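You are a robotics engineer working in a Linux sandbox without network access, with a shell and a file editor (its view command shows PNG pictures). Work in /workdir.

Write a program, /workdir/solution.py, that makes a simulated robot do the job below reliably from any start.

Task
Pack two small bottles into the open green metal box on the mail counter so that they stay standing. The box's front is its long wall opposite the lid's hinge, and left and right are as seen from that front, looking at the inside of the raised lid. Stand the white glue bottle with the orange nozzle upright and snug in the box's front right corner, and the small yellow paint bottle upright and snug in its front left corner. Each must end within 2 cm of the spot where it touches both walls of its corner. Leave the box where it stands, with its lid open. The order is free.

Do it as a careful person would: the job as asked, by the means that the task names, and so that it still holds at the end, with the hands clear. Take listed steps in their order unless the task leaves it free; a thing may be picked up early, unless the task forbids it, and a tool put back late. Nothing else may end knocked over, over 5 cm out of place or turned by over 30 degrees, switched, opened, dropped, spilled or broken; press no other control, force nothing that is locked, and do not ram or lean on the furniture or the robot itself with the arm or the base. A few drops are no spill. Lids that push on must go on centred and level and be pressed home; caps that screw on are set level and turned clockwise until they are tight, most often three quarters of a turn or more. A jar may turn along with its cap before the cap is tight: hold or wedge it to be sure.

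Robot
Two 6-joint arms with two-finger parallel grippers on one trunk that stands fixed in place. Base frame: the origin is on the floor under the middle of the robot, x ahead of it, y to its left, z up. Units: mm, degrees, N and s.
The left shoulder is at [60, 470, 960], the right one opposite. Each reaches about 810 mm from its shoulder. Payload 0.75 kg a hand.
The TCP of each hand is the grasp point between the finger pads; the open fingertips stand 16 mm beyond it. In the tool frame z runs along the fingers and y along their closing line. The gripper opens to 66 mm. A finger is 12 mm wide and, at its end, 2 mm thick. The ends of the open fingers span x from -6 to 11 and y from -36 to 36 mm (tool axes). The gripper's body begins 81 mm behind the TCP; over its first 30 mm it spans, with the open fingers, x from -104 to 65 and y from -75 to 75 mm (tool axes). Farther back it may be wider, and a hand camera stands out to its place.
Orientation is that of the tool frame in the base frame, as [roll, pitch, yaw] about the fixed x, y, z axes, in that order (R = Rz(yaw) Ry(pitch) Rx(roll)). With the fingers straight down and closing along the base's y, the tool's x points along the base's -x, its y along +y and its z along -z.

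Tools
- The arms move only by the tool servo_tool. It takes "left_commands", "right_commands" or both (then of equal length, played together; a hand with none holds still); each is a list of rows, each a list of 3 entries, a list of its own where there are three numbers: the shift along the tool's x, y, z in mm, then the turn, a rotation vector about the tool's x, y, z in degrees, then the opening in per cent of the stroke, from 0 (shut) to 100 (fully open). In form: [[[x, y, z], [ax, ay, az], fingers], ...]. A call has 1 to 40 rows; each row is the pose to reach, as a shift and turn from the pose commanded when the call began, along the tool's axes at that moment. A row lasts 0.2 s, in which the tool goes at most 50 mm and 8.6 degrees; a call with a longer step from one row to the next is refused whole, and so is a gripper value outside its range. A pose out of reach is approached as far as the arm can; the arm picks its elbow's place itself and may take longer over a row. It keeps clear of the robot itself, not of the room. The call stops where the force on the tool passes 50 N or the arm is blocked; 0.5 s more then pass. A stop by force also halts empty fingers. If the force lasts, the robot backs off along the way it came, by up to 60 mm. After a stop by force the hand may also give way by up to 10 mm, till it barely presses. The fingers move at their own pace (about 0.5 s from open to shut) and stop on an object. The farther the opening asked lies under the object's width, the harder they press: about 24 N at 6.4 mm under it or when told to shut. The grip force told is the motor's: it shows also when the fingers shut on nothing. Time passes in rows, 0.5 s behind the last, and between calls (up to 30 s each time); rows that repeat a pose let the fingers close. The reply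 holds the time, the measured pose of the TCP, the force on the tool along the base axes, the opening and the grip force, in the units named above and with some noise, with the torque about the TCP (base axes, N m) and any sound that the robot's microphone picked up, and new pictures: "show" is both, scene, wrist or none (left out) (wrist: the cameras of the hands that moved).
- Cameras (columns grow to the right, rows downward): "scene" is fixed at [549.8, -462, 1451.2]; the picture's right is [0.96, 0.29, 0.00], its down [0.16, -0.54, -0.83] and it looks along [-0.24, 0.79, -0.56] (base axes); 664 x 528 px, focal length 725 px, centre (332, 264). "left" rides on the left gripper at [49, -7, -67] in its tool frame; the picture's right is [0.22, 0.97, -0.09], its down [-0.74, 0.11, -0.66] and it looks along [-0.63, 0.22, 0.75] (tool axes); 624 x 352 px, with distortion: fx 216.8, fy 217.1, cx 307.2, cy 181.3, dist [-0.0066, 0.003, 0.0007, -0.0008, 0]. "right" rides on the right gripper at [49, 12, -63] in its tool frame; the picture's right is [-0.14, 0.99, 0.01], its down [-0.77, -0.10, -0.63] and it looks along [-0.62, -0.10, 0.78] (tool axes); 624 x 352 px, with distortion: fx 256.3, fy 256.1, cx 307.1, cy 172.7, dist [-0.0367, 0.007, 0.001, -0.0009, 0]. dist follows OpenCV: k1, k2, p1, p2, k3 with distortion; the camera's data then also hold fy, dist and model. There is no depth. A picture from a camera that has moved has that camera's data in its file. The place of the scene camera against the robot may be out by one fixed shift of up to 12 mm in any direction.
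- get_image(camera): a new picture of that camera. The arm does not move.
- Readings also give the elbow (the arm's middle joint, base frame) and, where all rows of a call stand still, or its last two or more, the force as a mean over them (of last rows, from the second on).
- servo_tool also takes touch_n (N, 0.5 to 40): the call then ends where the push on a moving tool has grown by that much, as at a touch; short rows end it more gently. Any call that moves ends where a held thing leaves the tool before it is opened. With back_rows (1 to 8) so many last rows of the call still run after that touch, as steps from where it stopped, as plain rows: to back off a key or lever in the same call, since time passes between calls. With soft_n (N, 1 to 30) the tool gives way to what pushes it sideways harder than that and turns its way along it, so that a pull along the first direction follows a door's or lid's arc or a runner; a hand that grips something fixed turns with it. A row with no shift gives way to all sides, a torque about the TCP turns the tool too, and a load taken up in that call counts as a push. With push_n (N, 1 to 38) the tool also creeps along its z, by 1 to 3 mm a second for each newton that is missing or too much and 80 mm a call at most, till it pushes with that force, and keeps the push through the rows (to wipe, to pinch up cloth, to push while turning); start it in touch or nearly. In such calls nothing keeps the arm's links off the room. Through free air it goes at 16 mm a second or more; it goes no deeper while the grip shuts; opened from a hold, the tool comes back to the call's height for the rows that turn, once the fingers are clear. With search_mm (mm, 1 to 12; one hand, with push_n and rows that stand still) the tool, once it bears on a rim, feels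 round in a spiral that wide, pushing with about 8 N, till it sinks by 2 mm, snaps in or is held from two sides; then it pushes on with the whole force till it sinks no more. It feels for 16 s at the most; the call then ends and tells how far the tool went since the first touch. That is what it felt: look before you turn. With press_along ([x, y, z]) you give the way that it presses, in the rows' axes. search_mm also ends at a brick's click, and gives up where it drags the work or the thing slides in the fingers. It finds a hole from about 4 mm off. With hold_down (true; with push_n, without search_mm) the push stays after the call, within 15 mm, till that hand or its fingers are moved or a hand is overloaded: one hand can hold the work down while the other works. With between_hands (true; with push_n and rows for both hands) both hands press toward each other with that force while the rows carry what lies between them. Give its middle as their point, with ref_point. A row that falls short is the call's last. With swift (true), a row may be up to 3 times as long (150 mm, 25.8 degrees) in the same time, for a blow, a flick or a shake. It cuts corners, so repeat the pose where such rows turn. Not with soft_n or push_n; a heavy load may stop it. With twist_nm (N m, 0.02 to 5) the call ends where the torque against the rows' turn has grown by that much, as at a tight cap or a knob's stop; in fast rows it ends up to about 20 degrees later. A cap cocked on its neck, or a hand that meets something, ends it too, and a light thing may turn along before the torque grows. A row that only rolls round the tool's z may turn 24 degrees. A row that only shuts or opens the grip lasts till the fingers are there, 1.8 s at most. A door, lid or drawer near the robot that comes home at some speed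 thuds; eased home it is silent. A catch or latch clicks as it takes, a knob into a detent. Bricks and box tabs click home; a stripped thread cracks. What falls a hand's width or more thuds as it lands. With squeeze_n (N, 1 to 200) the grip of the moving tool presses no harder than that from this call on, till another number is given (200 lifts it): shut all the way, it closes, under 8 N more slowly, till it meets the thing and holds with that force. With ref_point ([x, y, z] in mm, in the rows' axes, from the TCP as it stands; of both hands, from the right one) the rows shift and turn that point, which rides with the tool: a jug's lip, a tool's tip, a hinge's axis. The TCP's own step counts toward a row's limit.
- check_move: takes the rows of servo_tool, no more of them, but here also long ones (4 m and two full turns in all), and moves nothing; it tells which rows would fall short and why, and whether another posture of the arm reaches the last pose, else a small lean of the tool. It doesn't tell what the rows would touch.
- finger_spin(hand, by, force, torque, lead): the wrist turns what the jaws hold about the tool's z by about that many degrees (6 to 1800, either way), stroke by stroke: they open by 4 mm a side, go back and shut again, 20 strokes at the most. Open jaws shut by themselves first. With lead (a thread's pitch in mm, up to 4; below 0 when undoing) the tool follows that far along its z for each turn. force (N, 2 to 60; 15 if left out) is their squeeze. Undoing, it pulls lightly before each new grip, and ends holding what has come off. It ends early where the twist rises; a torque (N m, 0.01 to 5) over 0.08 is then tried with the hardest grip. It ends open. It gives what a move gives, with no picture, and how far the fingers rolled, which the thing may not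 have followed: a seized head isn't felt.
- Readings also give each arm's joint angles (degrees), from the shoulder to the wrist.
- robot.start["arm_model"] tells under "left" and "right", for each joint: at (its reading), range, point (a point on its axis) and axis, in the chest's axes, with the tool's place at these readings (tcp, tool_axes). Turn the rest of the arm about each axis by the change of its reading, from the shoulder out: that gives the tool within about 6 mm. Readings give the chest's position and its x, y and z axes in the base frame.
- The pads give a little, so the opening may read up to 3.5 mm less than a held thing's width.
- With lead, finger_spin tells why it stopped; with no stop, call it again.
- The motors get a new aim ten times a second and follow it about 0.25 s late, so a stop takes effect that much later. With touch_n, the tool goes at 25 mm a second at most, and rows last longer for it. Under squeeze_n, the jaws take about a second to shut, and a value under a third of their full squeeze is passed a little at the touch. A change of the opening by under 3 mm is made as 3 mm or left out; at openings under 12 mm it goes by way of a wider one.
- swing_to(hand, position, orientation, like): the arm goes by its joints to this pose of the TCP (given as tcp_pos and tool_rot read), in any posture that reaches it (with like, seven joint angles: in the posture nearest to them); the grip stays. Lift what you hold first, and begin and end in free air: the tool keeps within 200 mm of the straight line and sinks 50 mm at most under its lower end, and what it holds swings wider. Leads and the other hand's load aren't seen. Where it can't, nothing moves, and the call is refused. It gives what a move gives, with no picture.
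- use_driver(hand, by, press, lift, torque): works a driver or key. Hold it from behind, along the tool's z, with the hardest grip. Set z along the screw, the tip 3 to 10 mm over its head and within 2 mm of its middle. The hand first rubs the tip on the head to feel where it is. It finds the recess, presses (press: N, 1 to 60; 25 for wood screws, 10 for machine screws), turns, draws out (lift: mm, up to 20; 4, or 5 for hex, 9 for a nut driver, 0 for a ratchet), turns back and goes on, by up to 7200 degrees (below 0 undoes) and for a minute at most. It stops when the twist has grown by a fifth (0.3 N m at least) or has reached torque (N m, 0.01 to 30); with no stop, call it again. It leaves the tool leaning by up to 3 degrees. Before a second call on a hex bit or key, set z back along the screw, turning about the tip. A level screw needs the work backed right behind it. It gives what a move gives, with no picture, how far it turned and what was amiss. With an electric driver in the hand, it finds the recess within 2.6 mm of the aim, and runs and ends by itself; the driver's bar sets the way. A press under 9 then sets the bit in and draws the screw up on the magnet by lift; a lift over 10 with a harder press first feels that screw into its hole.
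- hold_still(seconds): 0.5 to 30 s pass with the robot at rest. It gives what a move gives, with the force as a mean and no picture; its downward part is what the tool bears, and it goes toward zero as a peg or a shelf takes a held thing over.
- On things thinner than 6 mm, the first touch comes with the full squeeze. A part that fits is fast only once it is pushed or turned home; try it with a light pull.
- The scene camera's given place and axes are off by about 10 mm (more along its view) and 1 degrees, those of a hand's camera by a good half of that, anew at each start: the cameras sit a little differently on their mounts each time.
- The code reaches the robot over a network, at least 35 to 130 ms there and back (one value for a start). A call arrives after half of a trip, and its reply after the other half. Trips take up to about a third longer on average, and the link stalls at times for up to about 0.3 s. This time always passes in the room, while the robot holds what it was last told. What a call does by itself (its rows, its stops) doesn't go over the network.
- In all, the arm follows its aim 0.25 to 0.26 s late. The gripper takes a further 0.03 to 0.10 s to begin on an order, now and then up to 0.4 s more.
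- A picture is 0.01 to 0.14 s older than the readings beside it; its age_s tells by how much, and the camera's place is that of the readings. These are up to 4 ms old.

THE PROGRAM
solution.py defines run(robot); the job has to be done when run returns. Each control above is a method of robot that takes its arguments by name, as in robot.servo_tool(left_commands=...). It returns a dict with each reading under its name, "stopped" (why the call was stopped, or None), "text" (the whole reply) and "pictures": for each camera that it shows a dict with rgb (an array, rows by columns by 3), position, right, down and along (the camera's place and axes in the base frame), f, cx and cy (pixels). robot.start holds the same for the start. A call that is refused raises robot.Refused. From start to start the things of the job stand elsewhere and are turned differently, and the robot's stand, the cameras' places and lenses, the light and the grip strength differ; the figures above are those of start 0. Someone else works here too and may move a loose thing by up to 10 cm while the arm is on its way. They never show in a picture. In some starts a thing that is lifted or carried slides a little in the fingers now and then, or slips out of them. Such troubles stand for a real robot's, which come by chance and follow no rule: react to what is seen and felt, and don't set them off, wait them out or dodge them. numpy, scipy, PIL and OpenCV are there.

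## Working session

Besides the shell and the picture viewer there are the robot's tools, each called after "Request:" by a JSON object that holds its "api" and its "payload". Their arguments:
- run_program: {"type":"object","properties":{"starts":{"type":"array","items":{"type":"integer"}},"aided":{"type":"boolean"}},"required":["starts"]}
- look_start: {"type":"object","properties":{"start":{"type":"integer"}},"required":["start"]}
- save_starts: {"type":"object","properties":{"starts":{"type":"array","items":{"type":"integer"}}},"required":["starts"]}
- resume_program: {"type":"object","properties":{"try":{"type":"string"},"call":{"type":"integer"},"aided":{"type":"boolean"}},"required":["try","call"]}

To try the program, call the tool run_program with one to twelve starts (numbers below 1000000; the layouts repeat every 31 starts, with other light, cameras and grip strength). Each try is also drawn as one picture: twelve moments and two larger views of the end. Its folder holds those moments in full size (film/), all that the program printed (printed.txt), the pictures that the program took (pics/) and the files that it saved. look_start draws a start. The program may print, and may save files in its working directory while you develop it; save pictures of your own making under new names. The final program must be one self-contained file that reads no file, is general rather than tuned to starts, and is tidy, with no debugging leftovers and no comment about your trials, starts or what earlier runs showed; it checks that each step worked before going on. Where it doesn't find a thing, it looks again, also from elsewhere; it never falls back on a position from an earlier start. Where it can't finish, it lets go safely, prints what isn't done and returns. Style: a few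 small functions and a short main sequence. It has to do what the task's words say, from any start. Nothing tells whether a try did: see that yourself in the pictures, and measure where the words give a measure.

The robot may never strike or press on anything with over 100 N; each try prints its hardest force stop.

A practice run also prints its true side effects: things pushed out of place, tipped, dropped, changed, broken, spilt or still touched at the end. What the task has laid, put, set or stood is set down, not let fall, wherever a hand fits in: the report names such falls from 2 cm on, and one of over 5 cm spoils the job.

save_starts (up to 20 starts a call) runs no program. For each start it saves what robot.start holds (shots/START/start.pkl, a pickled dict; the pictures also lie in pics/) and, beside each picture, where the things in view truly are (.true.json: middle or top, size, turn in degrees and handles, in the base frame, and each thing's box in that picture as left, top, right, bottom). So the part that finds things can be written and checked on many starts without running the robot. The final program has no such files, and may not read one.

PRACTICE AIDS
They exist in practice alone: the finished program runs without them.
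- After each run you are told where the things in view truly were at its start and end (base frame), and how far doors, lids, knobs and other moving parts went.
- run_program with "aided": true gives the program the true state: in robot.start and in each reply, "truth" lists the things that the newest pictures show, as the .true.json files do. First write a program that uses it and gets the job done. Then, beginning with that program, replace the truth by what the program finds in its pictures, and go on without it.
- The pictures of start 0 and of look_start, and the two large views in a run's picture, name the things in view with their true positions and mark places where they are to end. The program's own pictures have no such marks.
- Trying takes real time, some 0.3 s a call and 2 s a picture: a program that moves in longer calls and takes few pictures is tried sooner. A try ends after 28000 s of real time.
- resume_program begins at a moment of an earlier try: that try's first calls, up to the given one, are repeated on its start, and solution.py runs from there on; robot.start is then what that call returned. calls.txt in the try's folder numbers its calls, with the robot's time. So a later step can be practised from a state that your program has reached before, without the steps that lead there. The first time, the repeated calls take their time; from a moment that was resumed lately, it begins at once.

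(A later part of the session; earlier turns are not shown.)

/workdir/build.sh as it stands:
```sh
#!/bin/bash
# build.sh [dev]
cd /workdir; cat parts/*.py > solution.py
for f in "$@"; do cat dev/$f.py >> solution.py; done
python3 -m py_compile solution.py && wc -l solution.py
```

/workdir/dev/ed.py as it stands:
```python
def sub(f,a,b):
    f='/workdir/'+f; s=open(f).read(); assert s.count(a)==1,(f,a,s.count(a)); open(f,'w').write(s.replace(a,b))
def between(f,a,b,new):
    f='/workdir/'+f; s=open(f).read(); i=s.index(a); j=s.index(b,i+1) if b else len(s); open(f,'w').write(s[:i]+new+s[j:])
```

View /workdir/runs/028_start178/film.png

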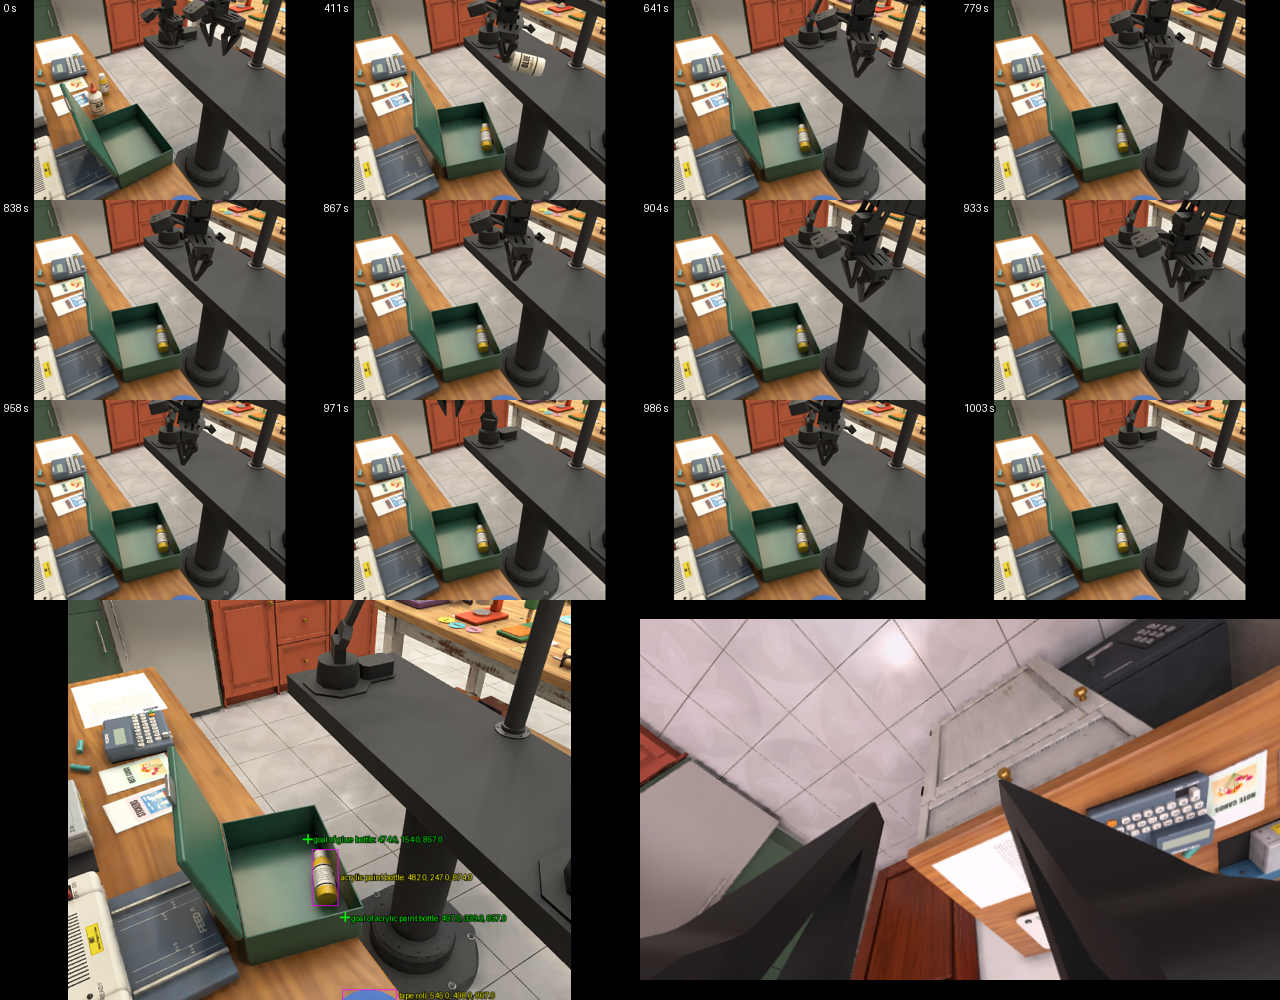

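View /workdir/runs/028_start180/film.png

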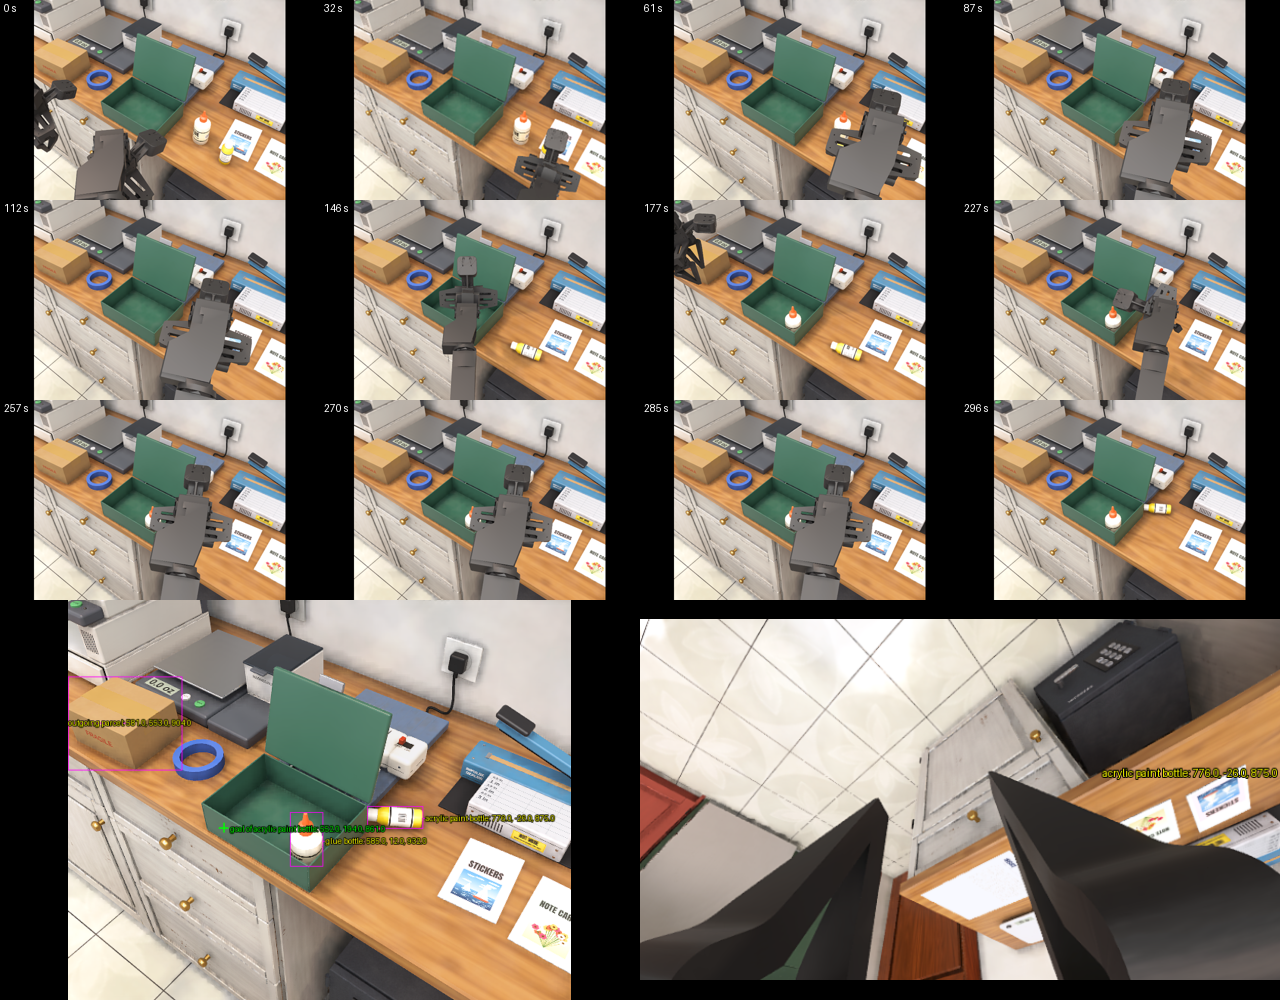

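```bash
cd /workdir; cp -r parts old/parts7; ls runs/028_start178 runs/028_start178/pics | head -150 | tr '\n' ' '; head -c 1500 runs/028_start178/calls.txt; ls dev
```

```text
runs/028_start178: calls.txt film film.png pics printed.txt solution.py  runs/028_start178/pics: 000_left.json 000_left.png 000_right.json 000_right.png 000_scene.json 000_scene.png 006_scene.json 006_scene.png 009_left.json 009_left.png 010_scene.json 010_scene.png 011_left.json 011_left.png 017_right.json 017_right.png 025_scene.json 025_scene.png 026_right.json 026_right.png 027_right.json 027_right.png 030_right.json 030_right.png 032_right.json 032_right.png 037_right.json 037_right.png 043_scene.json 043_scene.png 044_right.json 044_right.png 047_scene.json 047_scene.png 048_right.json 048_right.png 050_right.json 050_right.png 062_scene.json 062_scene.png 063_right.json 063_right.png 073_scene.json 073_scene.png 074_left.json 074_left.png 075_left.json 075_left.png 078_left.json 078_left.png 082_left.json 082_left.png 088_left.json 088_left.png 096_scene.json 096_scene.png 097_left.json 097_left.png 100_scene.json 100_scene.png 101_left.json 101_left.png 108_scene.json 108_scene.png 109_left.json 109_left.png 110_left.json 110_left.png 112_left.json 112_left.png 115_left.json 115_left.png 119_left.json 119_left.png 126_scene.json 126_scene.png 127_left.json 127_left.png 130_scene.json 130_scene.png 131_left.json 131_left.png 132_scene.json 132_scene.png 133_left.json 133_left.png 136_scene.json 136_scene.png 137_left.json 137_left.png 138_scene.json 138_scene.png 139_left.json 139_left.png 142_scene.json 142_scene.png 143_left.json 143_left.png 144_scene.json 144_scene.png 145_left.json 145_left.png 148_scene.json 148_scene.png 149_left.json 149_left.png 150_scene.json 150_scene.png 151_left.json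 151_left.png 154_scene.json 154_scene.png 155_left.json 155_left.png 156_scene.json 156_scene.png 157_left.json 157_left.png 164_scene.json 164_scene.png 165_left.json 165_left.png 166_left.json 166_left.png 168_left.json 168_left.png 172_left.json 172_left.png 179_left.json 179_left.png 185_scene.json 185_scene.png 186_left.json 186_left.png 189_scene.json 189_scene.png 190_left.json 190_left.png 194_left.json 194_left.png 199_left.json 1 1.0 s servo_tool
2 3.1 s swing_to
3 4.8 s servo_tool
4 7.1 s swing_to
5 7.2 s get_image
6 9.2 s servo_tool
7 10.8 s swing_to
8 10.8 s get_image
9 13.2 s get_image
10 13.7 s get_image
11 18.1 s servo_tool
12 19.7 s swing_to
13 20.6 s servo_tool
14 22.8 s swing_to
15 22.8 s get_image
16 25.6 s servo_tool
17 30.1 s servo_tool
18 31.1 s servo_tool
19 32.2 s servo_tool
20 33.2 s servo_tool
21 33.2 s get_image
22 33.9 s get_image
23 36.3 s get_image
24 38.9 s servo_tool
25 38.9 s get_image
26 40.8 s servo_tool
27 40.8 s get_image
28 42.0 s servo_tool
29 43.5 s servo_tool
30 44.9 s servo_tool
31 44.9 s get_image
32 46.7 s servo_tool
33 49.7 s servo_tool
34 50.6 s servo_tool
35 51.6 s servo_tool
36 51.6 s get_image
37 52.2 s get_image
38 53.8 s servo_tool
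39 55.1 s servo_tool
40 55.2 s get_image
41 55.8 s get_image
42 57.5 s servo_tool
43 57.5 s get_image
44 59.5 s servo_tool
45 60.6 s servo_tool
46 61.6 s servo_tool
47 62.6 s servo_tool
48 63.5 s servo_tool
49 64.5 s servo_tool
50 65.4 s servo_tool
51 67.0 s servo_tool
52 69.6 s servo_tool
53 69.6 s get_image
54 70.3 s get_image
55 75.8 s servo_tool
56 77.8 s swing_to
57 79.4 s servo_tool
58 86.0 s servo_tool
59 86.9 s servo_tool
60 87.9 s servo_tool
61 88.8 s servo_tool
62 88.9 s get_image
63 89.5 s get_image
64 91.9 s get_image
65 94.6 s servo_tool
66 94.6 s get_image
67 96.6 s servo_tool
68 97.5 s servo_tool
69 98.5 s servo_tool
70 98.5 s get_image
71 99.8 s servo_tool
72 100.6 s servo_tool
73 102.1 s servo_tool
74 103.6 s servaided_main.py
boxfit.py
cases.pkl
close.pkl
col.py
drop.py
ed.py
exp1.py
exp2.py
full.py
geo.py
jumps.py
lib.py
miss.py
mont.py
moved.py
prof.py
s173.pkl
sc.py
show.py
spy.py
summ.py
t_173.py
t_fall.py
t_fall2.py
t_log.py
t_lying.py
t_mount.py
t_plan.py
t_room.py
t_scene.py
t_scene2.py
t_wide.py
v.png
v1.png
w.png
w2.txt
z.py
z2.py
```

```bash
cd /workdir && cat dev/mont.py; cat dev/lib.py; cat dev/spy.py; cat dev/z.py; ls runs/028_start178/pics/*.png | sed 's/.*\///' | tr '\n' ' '; cat runs/028_start178/pics/100_scene.json; cat runs/028_start178/pics/101_left.json
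```

```text
import pickle,os,sys,numpy as np,cv2
S=sorted(int(x) for x in os.listdir('shots'))
for k in range(0,len(S),12):
    ims=[]
    for s in S[k:k+12]:
        d=pickle.load(open(f'shots/{s}/start.pkl','rb'))
        im=d['pictures']['scene']['rgb'][:,:,::-1].copy()
        cv2.putText(im,str(s),(10,40),0,1.3,(0,0,255),3)
        ims.append(cv2.resize(im,(498,396),interpolation=cv2.INTER_AREA))
    while len(ims)%4: ims.append(np.zeros_like(ims[0]))
    cv2.imwrite(f'dev/m{k//12}.png',np.vstack([np.hstack(ims[i:i+4]) for i in range(0,len(ims),4)]))
import sys,json,glob,time,pickle,os
for f in sorted(glob.glob('/workdir/parts/*.py')): exec(compile(open(f).read(),f,'exec'))
np.set_printoptions(suppress=True,precision=1,linewidth=170)
TN={'paint bottle':'acrylic paint bottle','glue bottle':'glue bottle'}
def shot(s):
    T={}
    for f in glob.glob(f'/workdir/shots/{s}/pics/*.true.json'):
        for t in json.load(open(f))['things']: T[t['name']]=t
    return pickle.load(open(f'/workdir/shots/{s}/start.pkl','rb')),T
SHOTS=sorted(int(x) for x in os.listdir('/workdir/shots'))
def tbox(T):
    t=T['cash box inside']; return shift(np.array(t['top'])-FLOOR*Z)@turn(Z,t['yaw']+90)
def draw(im,view,model,pose,k=1,reach=3,hidden=None):
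    for c,col in model:
        p,n=view.outline(apply(inv(view.pose)@pose,c))
        for u in view.pixels(p):
            if abs(u).max()<3000: cv2.circle(im,(int((u[0]+.5)*k),int((u[1]+.5)*k)),0,(255,0,255),-1)
    if reach:
        for u in match_edges(view,model,pose,reach,hidden)[1]: cv2.circle(im,(int((u[0]+.5)*k),int((u[1]+.5)*k)),0,(0,255,255),-1)
    return im
def bgr(view,k=1): return cv2.resize(np.ascontiguousarray(view.lens['rgb'][:,:,::-1]),None,fx=k,fy=k)
def tile(ims,n,path='/workdir/dev/v.png'):
    ims=list(ims)
    while len(ims)%n: ims.append(np.zeros_like(ims[0]))
    cv2.imwrite(path,np.vstack([np.hstack(ims[i:i+n]) for i in range(0,len(ims),n)]))
def six(T): return np.r_[place(T),rotation_vector(T)]
def mounts(L):
    M={}
    for h in SHOULDER:
        S=[e for e in L if e['tag']=='survey' and e['hand']==h]
        if S:
            v=View(S[1]['pics'][h]); M[h]=inv(find_tool(v,S[1]['tool'],S[1]['gap']))@v.pose
    return M
def named(n): return [x for x in the_bottles() if x.name==n][0]
def load(d): return pickle.load(open(f'/workdir/runs/{d}/log.pkl','rb'))
def views_of(e):
    out=[]
    for pic,pose in e['views']:
        v=View({**pic,'rgb':cv2.imdecode(pic['rgb'],1)}); v.pose=pose; out.append(v)
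    return out
def crop(v,b,p,box=None,size=330,span=200):
    c=place(p@shift(b.height*.6*Z)); k=np.clip(size/(v.lens['f']/norm(c-place(v.pose))*span),1,5)
    im=draw(bgr(v,k),v,bottle_model(b),p,k,0)
    if box is not None: draw(im,v,BOX_MODEL,box,k,0)
    im=cv2.getRectSubPix(im,(size,size),tuple(np.clip(k*v.pixels(apply(inv(v.pose),c[None]))[0],0,3000)))
    return np.ascontiguousarray(im[::-1,::-1] if 'dist' in v.lens else im)


# ---- dev logging
import pickle, traceback, time
_L=[]; _T={}; _out=[]; _S=[]; _state={}
def _p(*a): _out.append(f"{_state.get('clock',0):6.1f} c{_state.get('n',0)} "+' '.join(str(x) for x in a))
def _r(v,d=0): return '['+' '.join(f'{x:.{d}f}' for x in np.ravel(v))+']'
class _Spy:
    def __init__(s,r): s.r=r; s.start=r.start; s.Refused=r.Refused; s.note(r.start)
    def note(s,x):
        _state['seen']=[t['name'] for t in x.get('truth',[])]
        for t in x.get('truth',[]): _T[t['name']]=t
        if 'clock' in x: _state['clock']=x['clock']
    def __getattr__(s,n):
        def f(**k):
            _state['n']=_state.get('n',0)+1
            x=getattr(s.r,n)(**k); s.note(x)
            if x.get('stopped'): _p('STOP',x['stopped'])
            for l in x['text'].split('\n'):
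                if 'sound' in l.lower() or 'heard' in l.lower(): _p('SOUND',l[:120])
            return x
        return f
_TN={'paint bottle':'acrylic paint bottle','glue bottle':'glue bottle'}
def _wrap(name,after):
    f=globals()[name]
    def g(*a,**k):
        try: r=f(*a,**k)
        except Mishap as m:
            if not getattr(m,'told',0): _p('MISHAP in',name,m); m.told=1
            raise
        after(r,*a,**k); return r
    globals()[name]=g
_bo=best_of
def best_of(results,enough):
    r=list(results); _S.append(max([x[0] for x in r],default=0)); return _bo(r,enough)
def _pic(v):
    if not hasattr(v,'kept'): v.kept={**v.lens,'rgb':cv2.imencode('.png',v.lens['rgb'])[1]}
    return v.kept
def _fb(r,views,box,b,poses,spread,enough):
    _L.append(dict(n=_state['n'],views=[(_pic(v),v.pose) for v in views],box=box,name=b.name,pose=r,before=b.pose,spread=spread,score=_S[-1],truth=dict(_T),tool=_state['job'].arm.pose(),gap=_state['job'].arm.read('finger_gap')))
    if r is None: return _p('   see',b.name[:5],'NONE',f'{_S[-1]:.2f}',len(views))
    e=''
    if _TN[b.name] in _T and 'cash box inside' in _T:
        t=_T['cash box inside']; B=shift(np.array(t['top'])-FLOOR*Z)@turn(Z,t['yaw']+90)
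        e='err'+_r(place(B@inv(box)@r@shift(b.height/2*Z))-_T[_TN[b.name]]['centre'])+f"tilt{_T[_TN[b.name]]['tilt']}"
    _p('   see',b.name[:5],_r(place(inv(box)@r)),f'L{lean(r):.0f} {_S[-1]:.2f}',len(views),e)
_wrap('find_bottle',_fb)
def _hs(h): return f'pad{_r(place(h@shift(PAD)))} tilt{180-lean(h):.0f}'
_wrap('plan_transfer',lambda r,job,b,*a:_p('PLAN',b.name,r[0].hand,_hs(r[1]),'to',_r(place(r[2][0]))))
_wrap('check_hold',lambda r,job,*a:_p('  hold',_hs(job.arm.hold),'gap',job.arm.read('finger_gap'),'off',_r(job.arm.offset,1)))
_wrap('align_arm',lambda r,job,*a:_p('align',job.arm.hand,_r(job.arm.offset,1),'box',_r(place(job.box)),_r(rotation_vector(job.box)[2:],1),f'n{_S[-1]:.0f} fingers{_S[-2]:.0f}'))
_wrap('corner_miss',lambda r,job,b:_p('miss',b.name,f'{r:.1f}'))
for _n in ('pick_up','carry','locate','look_closely','survey','best_grasp','route'): _wrap(_n,lambda *a,**k:0)
_sv=scene_views
def scene_views(job):
    b=job.box; v=_sv(job)
    if job.box is not b: _p('BOX MOVED',_r(place(inv(b)@job.box)))
    return v
_st=Arm.step
def _step(s,goal,pace):
    m=_st(s,goal,pace)
    if m>10: _p('    step',pace,_r(place(s.pose())-place(goal)),'F',_r(s.read('contact_force')))
    return m
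Arm.step=_step
_lw=Arm.lower; _fo=Arm.follow
def _follow(s,path):
    z=place(s.pose())[2]; _fo(s,path)
    if 'low' in _state: _state['low'].append(f"{z-place(s.pose())[2]:.1f}/{s.read('contact_force')[2]:.0f}N"+_xy(s))
def _xy(s): return '' if s.hold is None else _r(place(inv(_state['job'].box)@s.pose()@inv(s.hold))).replace(' ',',')
def _lower(s):
    _state['low']=['/'+_xy(s)]
    try: _lw(s)
    finally: _p('  lower',*_state.pop('low'))
Arm.lower=_lower; Arm.follow=_follow
_sf=Arm.set_fingers
def _set(s,o): _sf(s,o); _p('  fingers',round(o),'gap',s.read('finger_gap'),'at',_r(place(inv(_state['job'].box)@s.pose()@shift(PAD))),'q',_r(s.joints()))
Arm.set_fingers=_set
_ji=Job.__init__
def _init(s,r): _ji(s,r); _state['job']=s
Job.__init__=_init
_run=run
def run(robot):
    try: _run(_Spy(robot))
    except Exception: _p(traceback.format_exc()); print('EXC',traceback.format_exc()[-300:])
    _p('end cpu',round(time.process_time()))
    open('out.txt','w').write('\n'.join(_out)+'\n'); pickle.dump(_L,open('log.pkl','wb'))
from ed import *
A,B,C,D,M=['parts/'+x+'.py' for x in ('a_geom','b_vision','c_arm','d_plan','e_main')]
between(M,'def box_from_afar(view):','    view.pose = job.scene_pose\n','''def box_from_afar(job):
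    """A new view from the fixed camera, and the box in it or None."""
    view = job.view("scene")
    return view, find_box(view, box_guesses(view, WITHIN_REACH[2]), [20, 20, 20, 1, 1, 6])


def scene_views(job):
    """A new view from the fixed camera, in which the box is followed; none if that camera never found it."""
    if job.scene_pose is None:
        return []
    view = job.view("scene")
''')
sub(M,'''        job.box = moved
    return view
''','''        job.box = moved
    return [view]
''')
between(M,'''    scene = job.view("scene")
    from_afar''','def corner_miss','''    scene, from_afar = box_from_afar(job)
    seen = inspect_box(job, round_about(WITHIN_REACH if from_afar is None else place(from_afar)))
    if from_afar is None:
        scene, from_afar = box_from_afar(job)
    tool, yaw = job.arm.pose(), rotation_vector(seen if from_afar is None else from_afar)[2]
    job.box = shift(place(tool)) @ turn(Z, yaw) @ shift(-place(inv(seen) @ tool))
    align_arm(job, seen)
    if from_afar is not None:
        job.scene_pose = scene.pose = job.box @ inv(from_afar) @ scene.pose
        note_bottles(job, [scene])


''')
f='/workdir/'+M; s=open(f).read()
s=s.replace('[scene_view(job), hand_view(job)]','[*scene_views(job), hand_view(job)]').replace('        scene_view(job)\n','        scene_views(job)\n')
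open(f,'w').write(s)
sub(M,'''            doubtful = True
''','''            doubtful = not doubtful     # look another way than before
''')
sub('dev/spy.py','''_sv=scene_view
def scene_view(job):''','''_sv=scene_views
def scene_views(job):''')
000_left.png 000_right.png 000_scene.png 006_scene.png 009_left.png 010_scene.png 011_left.png 017_right.png 025_scene.png 026_right.png 027_right.png 030_right.png 032_right.png 037_right.png 043_scene.png 044_right.png 047_scene.png 048_right.png 050_right.png 062_scene.png 063_right.png 073_scene.png 074_left.png 075_left.png 078_left.png 082_left.png 088_left.png 096_scene.png 097_left.png 100_scene.png 101_left.png 108_scene.png 109_left.png 110_left.png 112_left.png 115_left.png 119_left.png 126_scene.png 127_left.png 130_scene.png 131_left.png 132_scene.png 133_left.png 136_scene.png 137_left.png 138_scene.png 139_left.png 142_scene.png 143_left.png 144_scene.png 145_left.png 148_scene.png 149_left.png 150_scene.png 151_left.png 154_scene.png 155_left.png 156_scene.png 157_left.png 164_scene.png 165_left.png 166_left.png 168_left.png 172_left.png 179_left.png 185_scene.png 186_left.png 189_scene.png 190_left.png 194_left.png 199_left.png 200_left.png 201_left.png 202_left.png 203_left.png 204_left.png 205_left.png 206_left.png 207_left.png 208_left.png 209_left.png 210_left.png 211_left.png 212_left.png 213_left.png 214_left.png 215_left.png 216_left.png 219_scene.png 220_left.png 223_scene.png 224_left.png 234_scene.png 235_right.png 236_right.png 237_scene.png 238_right.png 241_scene.png 242_right.png 247_scene.png 248_left.png 251_scene.png 252_left.png 255_scene.png 256_left.png 261_scene.png 262_right.png 263_scene.png 264_right.png 267_scene.png 268_right.png 273_scene.png 274_left.png 277_scene.png 278_left.png 281_scene.png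 282_left.png 287_scene.png 288_right.png 289_scene.png 290_right.png 293_scene.png 294_right.png 299_scene.png 300_left.png 303_scene.png 304_left.png 307_scene.png 308_left.png 313_scene.png 314_right.png 315_scene.png 316_right.png 319_scene.png 320_right.png 325_scene.png 326_left.png 329_scene.png 330_left.png 333_scene.png 334_left.png 339_scene.png 340_right.png 341_scene.png 342_right.png 345_scene.png 346_right.png 351_scene.png 352_left.png 355_scene.png 356_left.png 359_scene.png 360_left.png 365_scene.png 366_right.png 367_scene.png 368_right.png 371_scene.png 372_right.png 373_scene.png 374_right.png 379_scene.png 380_left.png 386_scene.png 387_left.png 388_left.png 390_left.png 394_left.png 395_scene.png 396_left.png 399_scene.png 400_left.png 404_scene.png 405_left.png 406_left.png 410_left.png 414_left.png 423_scene.png 424_left.png 427_scene.png 428_left.png 434_scene.png 435_left.png 436_left.png 438_left.png 442_left.png 450_scene.png 451_left.png 454_scene.png 455_left.png 460_scene.png 461_left.png 462_left.png 464_left.png 466_left.png 472_scene.png 473_left.png 476_scene.png 477_left.png 481_scene.png 482_left.png 483_left.png 485_left.png 489_left.png 495_scene.png 496_left.png 499_scene.png 500_left.png 505_scene.png 506_left.png 507_left.png 509_left.png 511_left.png 520_scene.png 521_left.png 524_scene.png 525_left.png 529_scene.png 530_left.png 531_left.png 535_left.png 538_left.png 544_scene.png 545_left.png 548_scene.png 549_left.png 550_scene.png 551_left.png 556_scene.png 557_right.png 562_scene.png 563_left.png 566_scene.png 567_left.png 570_scene.png 571_left.png 576_scene.png 577_right.png 578_scene.png 579_right.png 582_scene.png 583_right.png 588_scene.png 589_left.png 592_scene.png 593_left.png 596_scene.png 597_left.png 602_scene.png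 603_right.png 604_scene.png 605_right.png 608_scene.png 609_right.png 614_scene.png 615_left.png 618_scene.png 619_left.png 622_scene.png 623_left.png 628_scene.png 629_right.png 630_scene.png 631_right.png 634_scene.png 635_right.png 640_scene.png 641_left.png 644_scene.png 645_left.png 648_scene.png 649_left.png 654_scene.png 655_right.png 656_scene.png 657_right.png 660_scene.png 661_right.png 666_scene.png 667_left.png 670_scene.png 671_left.png 674_scene.png 675_left.png 680_scene.png 681_right.png 682_scene.png 683_right.png 686_scene.png 687_right.png 692_scene.png 693_left.png 696_scene.png 697_left.png 700_scene.png 701_left.png 706_scene.png 707_right.png 708_scene.png 709_right.png 712_scene.png 713_right.png 718_scene.png 719_left.png 722_scene.png 723_left.png 726_scene.png 727_left.png 732_scene.png 733_right.png 734_scene.png 735_right.png 738_scene.png 739_right.png 744_scene.png 745_left.png 748_scene.png 749_left.png 752_scene.png 753_left.png 758_scene.png 759_right.png {"position": [719.7, 693.7, 1457.7], "right": [-0.893, 0.4501, 0.0], "down": [0.289, 0.5735, -0.7665], "along": [-0.345, -0.6845, -0.6422], "f": 591.0, "cx": 332.0, "cy": 264.0, "age_s": 0.03}{"position": [352.4, 291.6, 1210.3], "right": [0.3184, 0.9478, 0.0148], "down": [0.6694, -0.2358, 0.7045], "along": [0.6713, -0.2144, -0.7096], "f": 266.9, "cx": 294.2, "cy": 167.3, "fy": 266.4, "dist": [-0.0037, 0.0019, -0.0017, -0.0005, 0], "model": "radial", "age_s": 0.033}
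```

```bash
cd /workdir && cat > dev/seq.py <<'E'
import sys,glob,cv2,numpy as np,os
d=sys.argv[1]; ims=[]
for n in sys.argv[2:]:
    f=glob.glob(f'/workdir/runs/{d}/pics/{int(n):03d}_*.png')[0]; im=cv2.imread(f)
    if 'scene' in f: im=cv2.resize(im,(416,331))[40:40+235+40]
    else: im=cv2.copyMakeBorder(cv2.resize(im[::-1,::-1],(416,235),interpolation=cv2.INTER_AREA),20,20,0,0,0)
    im=np.ascontiguousarray(im); cv2.putText(im,os.path.basename(f)[:-4],(5,18),0,0.6,(0,0,255),2); ims.append(im)
while len(ims)%4: ims.append(0*ims[0])
cv2.imwrite('/workdir/dev/v.png',np.vstack([np.hstack(ims[i:i+4]) for i in range(0,len(ims),4)]))
E
python dev/seq.py 028_start178 82 88 96 100 115 119 126 130 164 172 179 185 186 189 190 194; cp dev/v.png dev/v1.png; python dev/seq.py 028_start178 199 200 205 210 216 219 220 223 224 234 235 237
```

```text
(no output)
```

View /workdir/dev/v1.png

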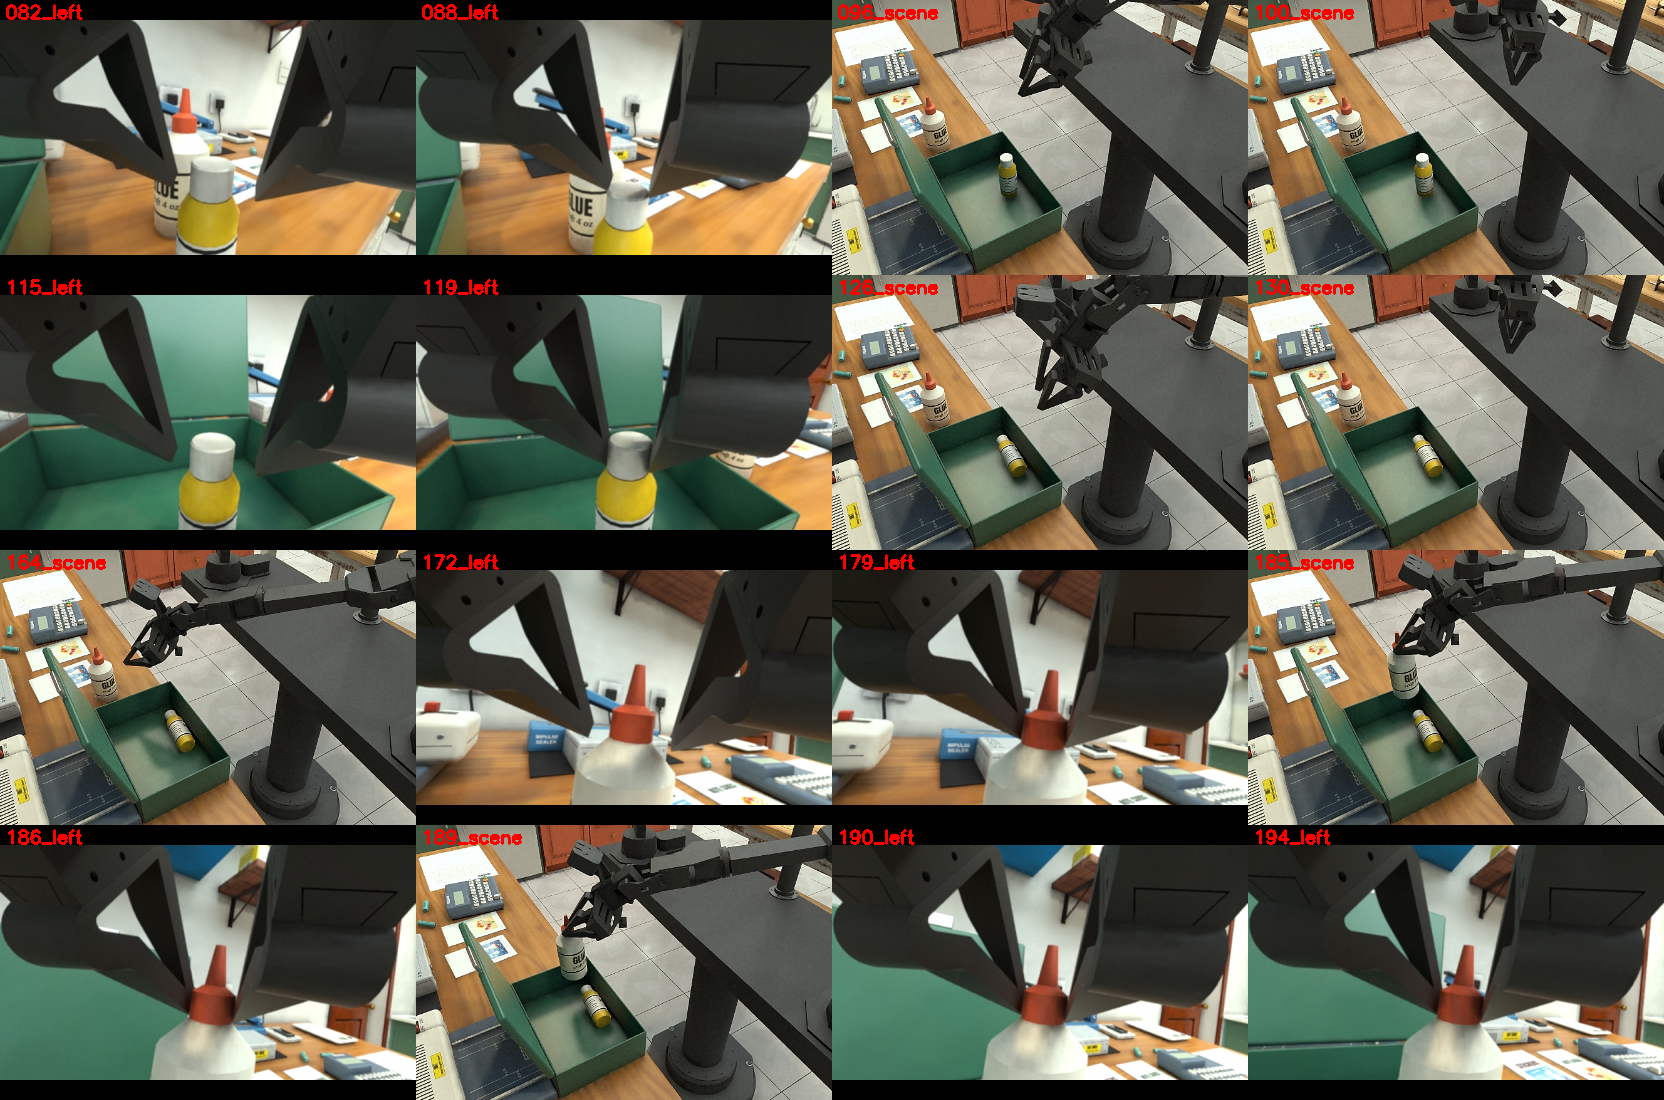

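View /workdir/dev/v.png

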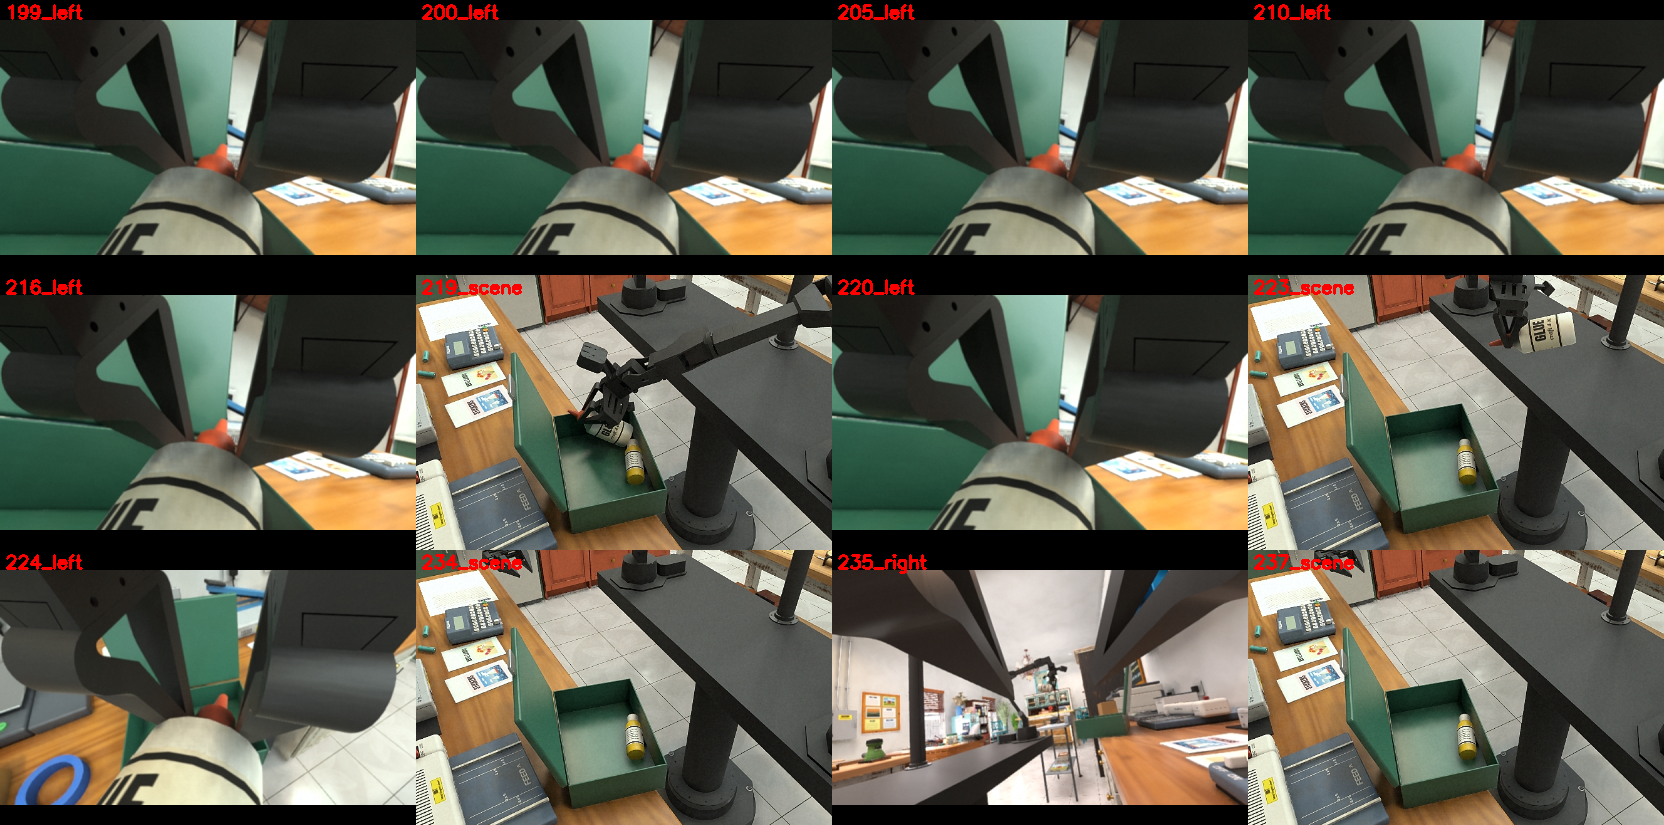

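```bash
cd /workdir
./build.sh spy; sed -n 160,200p runs/028_start178/calls.txt | tr '\n' ';'; cat dev/t_fall2.py; cat dev/summ.py; cat dev/ed.py; for n in 186 190 194 199 216; do cat runs/028_start178/pics/${n}_left.json | cut -c1-160; echo; done
```

```text
1158 solution.py
160 231.5 s servo_tool;161 235.0 s servo_tool;162 236.0 s servo_tool;163 236.9 s servo_tool;164 237.0 s get_image;165 237.5 s get_image;166 239.0 s servo_tool;167 240.2 s servo_tool;168 240.2 s get_image;169 240.7 s get_image;170 243.9 s servo_tool;171 245.0 s servo_tool;172 246.2 s servo_tool;173 246.2 s get_image;174 249.2 s servo_tool;175 250.9 s servo_tool;176 253.1 s servo_tool;177 253.1 s get_image;178 253.7 s get_image;179 254.2 s get_image;180 254.8 s get_image;181 255.4 s get_image;182 256.0 s get_image;183 256.5 s get_image;184 257.0 s get_image;185 257.7 s get_image;186 258.3 s get_image;187 258.9 s get_image;188 259.4 s get_image;189 259.9 s get_image;190 260.4 s get_image;191 261.0 s get_image;192 261.5 s get_image;193 262.1 s get_image;194 262.6 s get_image;195 263.2 s get_image;196 263.8 s get_image;197 268.6 s servo_tool;198 270.6 s swing_to;199 270.6 s get_image;200 271.2 s get_image;from t_fall import *
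import lib
F=[(639,63),(681,-55),(666,-27),(616,-90),(629,2),(607,-66),(647,60),(590,-82),(621,-40),(661,0),(658,42),(649,6),(705,-242),(671,-171),(708,-85),(738,-111),(610,61),(666,-71),(599,52),(603,47),(649,7),(634,-16)]
C=[c for c in pickle.load(open('cases.pkl','rb')) if tuple(place(c[2][c[3]])[:2].round().astype(int)) in F]
B,P,_,_=pickle.load(open('s173.pkl','rb')); C.append((173,B,P,1))
def two(c):
    s,B,Q,i=c; job=Job(R); job.box=B
    for b,q in zip(job.bottles,Q): b.pose=q
    b=job.bottles[i]; o=f'{s} {b.name[:5]} {place(b.pose)[:2].round()} {np.degrees(np.arctan2(b.pose[1,2],b.pose[0,2])):.0f}: '
    for k in range(5):
        try: arm,hold,spots=plan_transfer(job,b,[V()])
        except Mishap:
            take=[(a.hand[0],h,t) for a in job.arms.values() for h in b.grips for t in range(20,170,5) if np.isfinite(grasp_costs(job,a,b,b.pose,hold_at(h,t),STAND_OFF).min())]
            return o+f'FAIL {take[:4]}'
        o+=f'| {arm.hand[0]} h{place(hold@shift(PAD))[2]:.0f} t{180-lean(hold):.0f} {place(spots[0]).round()}'; b.pose=B@spots[0]
        if corner_miss(job,b)<10: break
    return o
print(*mp.Pool(2).map(two,C),sep='\n')
import sys,glob,re
for d in sorted(glob.glob(f'/workdir/runs/{sys.argv[1]}_*'),key=lambda d:int(d.split('start')[1])):
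    try: L=open(d+'/out.txt').read().split('\n')
    except: print(d,'no out'); continue
    print('==',d.split('/')[-1],L[-2].strip())
    o=[]
    for l in L:
        w=l.split(None,2)
        if len(w)<3: continue
        t=w[2]
        if t.startswith('PLAN'): o.append('\n  '+w[1]+' '+t[5:].replace(' bottle','').replace('pad[0 0 ','h['))
        elif t.startswith('hold'):
            h=re.match(r'hold pad(\[.*?\]) tilt(\S+)',t); x=h[1]+h[2]
            if not o or o[-1]!=x: o.append(x)
        elif t.startswith('miss'):
            v=float(t.split()[-1])
            if v<60: o.append(f'm{t[5]}{v:.0f}')
        elif t.startswith('lower'): o.append('low:'+','.join(x.split('/')[0] for x in t.split()[1:]))
        elif t.startswith(('MISHAP','STOP','SOUND','BOX','Trace')) or 'NONE' in t: o.append('<<'+w[1]+' '+t[:70]+'>>')
    print(' '.join(o).lstrip('\n'))
def sub(f,a,b):
    f='/workdir/'+f; s=open(f).read(); assert s.count(a)==1,(f,a,s.count(a)); open(f,'w').write(s.replace(a,b))
def between(f,a,b,new):
    f='/workdir/'+f; s=open(f).read(); i=s.index(a); j=s.index(b,i+1) if b else len(s); open(f,'w').write(s[:i]+new+s[j:])
{"position": [472.1, 180.3, 1068.4], "right": [0.4355, 0.8889, -0.1417], "down": [0.0444, 0.136, 0.9897], "along": [0.8991, -0.4373, 0.0197], "f": 266.9, "cx": 

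{"position": [472.3, 179.8, 1051.1], "right": [0.4328, 0.8894, -0.1465], "down": [0.0438, 0.1416, 0.989], "along": [0.9004, -0.4345, 0.0223], "f": 266.9, "cx": 

{"position": [474.8, 177.4, 998.8], "right": [0.43, 0.8907, -0.1479], "down": [0.011, 0.1586, 0.9873], "along": [0.9028, -0.4261, 0.0584], "f": 266.9, "cx": 294

{"position": [448.2, 167.8, 949.1], "right": [0.4121, 0.8995, -0.1451], "down": [0.1301, 0.0994, 0.9865], "along": [0.9017, -0.4255, -0.0761], "f": 266.9, "cx":

{"position": [448.2, 167.9, 949.1], "right": [0.4125, 0.8994, -0.1447], "down": [0.1299, 0.0991, 0.9865], "along": [0.9016, -0.4258, -0.0759], "f": 266.9, "cx":
```

Request:
{"api": "run_program", "payload": {"starts": [178], "aided": true}}

```text
start 178: the program ran to its end; ended at 202 s after 146 calls; force stops 0; side effects: none; picture: runs/029_start178/film.png
truly, at the start (base frame, mm): glue bottle middle [633.0, 4.0, 925.0], turned -158.0 degrees; cash box inside top [584.0, 225.0, 857.0], turned -87.0 degrees; acrylic paint bottle middle [576.0, -101.0, 904.0], turned -117.0 degrees; cash box middle [584.0, 225.0, 890.0], turned -87.0 degrees; cash box lid middle [697.0, 232.0, 1008.0], turned to 105.0 degrees (shut 0.0, open 105.0)
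truly, at the end (base frame, mm): glue bottle middle [542.0, 132.0, 928.0], turned -153.0 degrees; cash box inside top [584.0, 225.0, 857.0], turned -87.0 degrees; acrylic paint bottle middle [524.0, 313.0, 907.0], turned -93.0 degrees; tape roll middle [545.0, 498.0, 867.0], turned -61.0 degrees; outgoing parcel middle [565.0, 675.0, 925.0], turned -83.0 degrees
truly, parts that move: cash box lid turns from 0 (shut) to 105 (open) degrees: 105 at the start, 105 to 105 on the way, 105 at the end; label maker switch slides from 0 (shut) to 16 (open) mm: 0 at the start, 0 to 0 on the way, 0 at the end; label maker Z key slides from 0 (shut) to 3 (open) mm: -0 at the start, -0 to -0 on the way, -0 at the end; label maker A key slides from 0 (shut) to 3 (open) mm: -0 at the start, -0 to -0 on the way, -0 at the end; label maker X key slides from 0 (shut) to 3 (open) mm: -0 at the start, -0 to -0 on the way, -0 at the end; label maker Q key slides from 0 (shut) to 3 (open) mm: -0 at the start, -0 to -0 on the way, -0 at the end; label maker S key slides from 0 (shut) to 3 (open) mm: -0 at the start, -0 to -0 on the way, -0 at the end; label maker C key slides from 0 (shut) to 3 (open) mm: -0 at the start, -0 to -0 on the way, -0 at the end
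```

```bash
cd /workdir; cat > dev/probe.py <<'E'
def run(robot):
    r = robot.start
    print(' | '.join(l for l in r['text'].split('\n') if l.startswith(('left', 'stop', 'row', 'sound')) or 'row' in l)[:900])
    for cam in ('scene', 'left'):
        for t in robot.get_image(camera=cam).get('truth', []):
            if 'bottle' in t['name'] or t['name'] == 'cash box':
                print(cam, t['name'], t.get('centre'), t.get('yaw'), t.get('tilt'))
E
cp dev/probe.py solution.py; sed -n 100,116p runs/028_start178/calls.txt | tr '\n' ';'
```

```text
100 144.2 s servo_tool;101 145.6 s servo_tool;102 145.6 s get_image;103 148.1 s servo_tool;104 150.7 s servo_tool;105 151.4 s servo_tool;106 153.0 s servo_tool;107 155.5 s servo_tool;108 155.6 s get_image;109 156.2 s get_image;110 159.3 s servo_tool;111 160.9 s swing_to;112 161.0 s get_image;113 161.5 s get_image;114 166.0 s get_image;115 166.5 s get_image;116 169.3 s servo_tool;
```

Request:
{"api": "resume_program", "payload": {"try": "028_start178", "call": 172, "aided": true}}

```text
start 178: the program ran to its end; ended at 246 s after 2 calls; force stops 0; side effects: acrylic paint bottle tipped; glue bottle is still touched; acrylic paint bottle was dropped, not set down; acrylic paint bottle was let fall 10 cm into its place; picture: runs/030_start178/film.png
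truly, at the start (base frame, mm): glue bottle middle [633.0, 4.0, 925.0], turned -158.0 degrees; cash box inside top [584.0, 225.0, 857.0], turned -87.0 degrees; acrylic paint bottle middle [576.0, -101.0, 904.0], turned -117.0 degrees; cash box middle [584.0, 225.0, 890.0], turned -87.0 degrees; cash box lid middle [697.0, 232.0, 1008.0], turned to 105.0 degrees (shut 0.0, open 105.0)
truly, at the end (base frame, mm): glue bottle middle [556.0, 142.0, 952.0], turned -154.0 degrees; cash box inside top [584.0, 225.0, 857.0], turned -87.0 degrees; acrylic paint bottle middle [537.0, 195.0, 879.0], turned 150.0 degrees; cash box middle [584.0, 225.0, 890.0], turned -87.0 degrees; cash box lid middle [697.0, 232.0, 1008.0], turned to 105.0 degrees (shut 0.0, open 105.0); laminator switch middle [852.0, 159.0, 936.0], slid to 0.0 (shut 0.0, open 16.0); sticker pack middle [711.0, -99.0, 856.0], turned -82.0 degrees; pouch laminator middle [851.0, 252.0, 892.0], turned -87.0 degrees; tape roll middle [545.0, 498.0, 867.0], turned -61.0 degrees; note card pack middle [707.0, -225.0, 856.0], turned -86.0 degrees
truly, parts that move: cash box lid turns from 0 (shut) to 105 (open) degrees: 105 at the start, 105 to 105 on the way, 105 at the end; label maker switch slides from 0 (shut) to 16 (open) mm: 0 at the start, 0 to 0 on the way, 0 at the end; label maker Z key slides from 0 (shut) to 3 (open) mm: -0 at the start, -0 to -0 on the way, -0 at the end; label maker A key slides from 0 (shut) to 3 (open) mm: -0 at the start, -0 to -0 on the way, -0 at the end; label maker X key slides from 0 (shut) to 3 (open) mm: -0 at the start, -0 to -0 on the way, -0 at the end; label maker Q key slides from 0 (shut) to 3 (open) mm: -0 at the start, -0 to -0 on the way, -0 at the end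; label maker S key slides from 0 (shut) to 3 (open) mm: -0 at the start, -0 to -0 on the way, -0 at the end; label maker C key slides from 0 (shut) to 3 (open) mm: -0 at the start, -0 to -0 on the way, -0 at the end
left_tcp_pos: [552.3, 145.5, 997.5] | left_tool_rot: [-177.5, 55.4, 148.3] | left_contact_force: [9.9, -3.7, 18.5] | left_wrist_torque: [-0.38, -0.41, 0.1] | left_finger_gap: 23.2 | left_grasp_force: 33.0 | left_joint angles: [32.9, 17.8, 0.0, 95.0, 7.0, 11.9, -6.2] | left_elbow: [184.7, 389.1, 1227.0] | left joints allow a turn about the tool's z of: [170.0, -180.0]
scene glue bottle [556.0, 142.0, 952.0] -154.0 1
scene acrylic paint bottle [537.0, 195.0, 879.0] 150.0 101
scene cash box [584.0, 225.0, 890.0] -87.0 0
left glue bottle [556.0, 142.0, 952.0] -154.0 1
left acrylic paint bottle [537.0, 195.0, 879.0] 150.0 101
left cash box [584.0, 225.0, 890.0] -87.0 0
```

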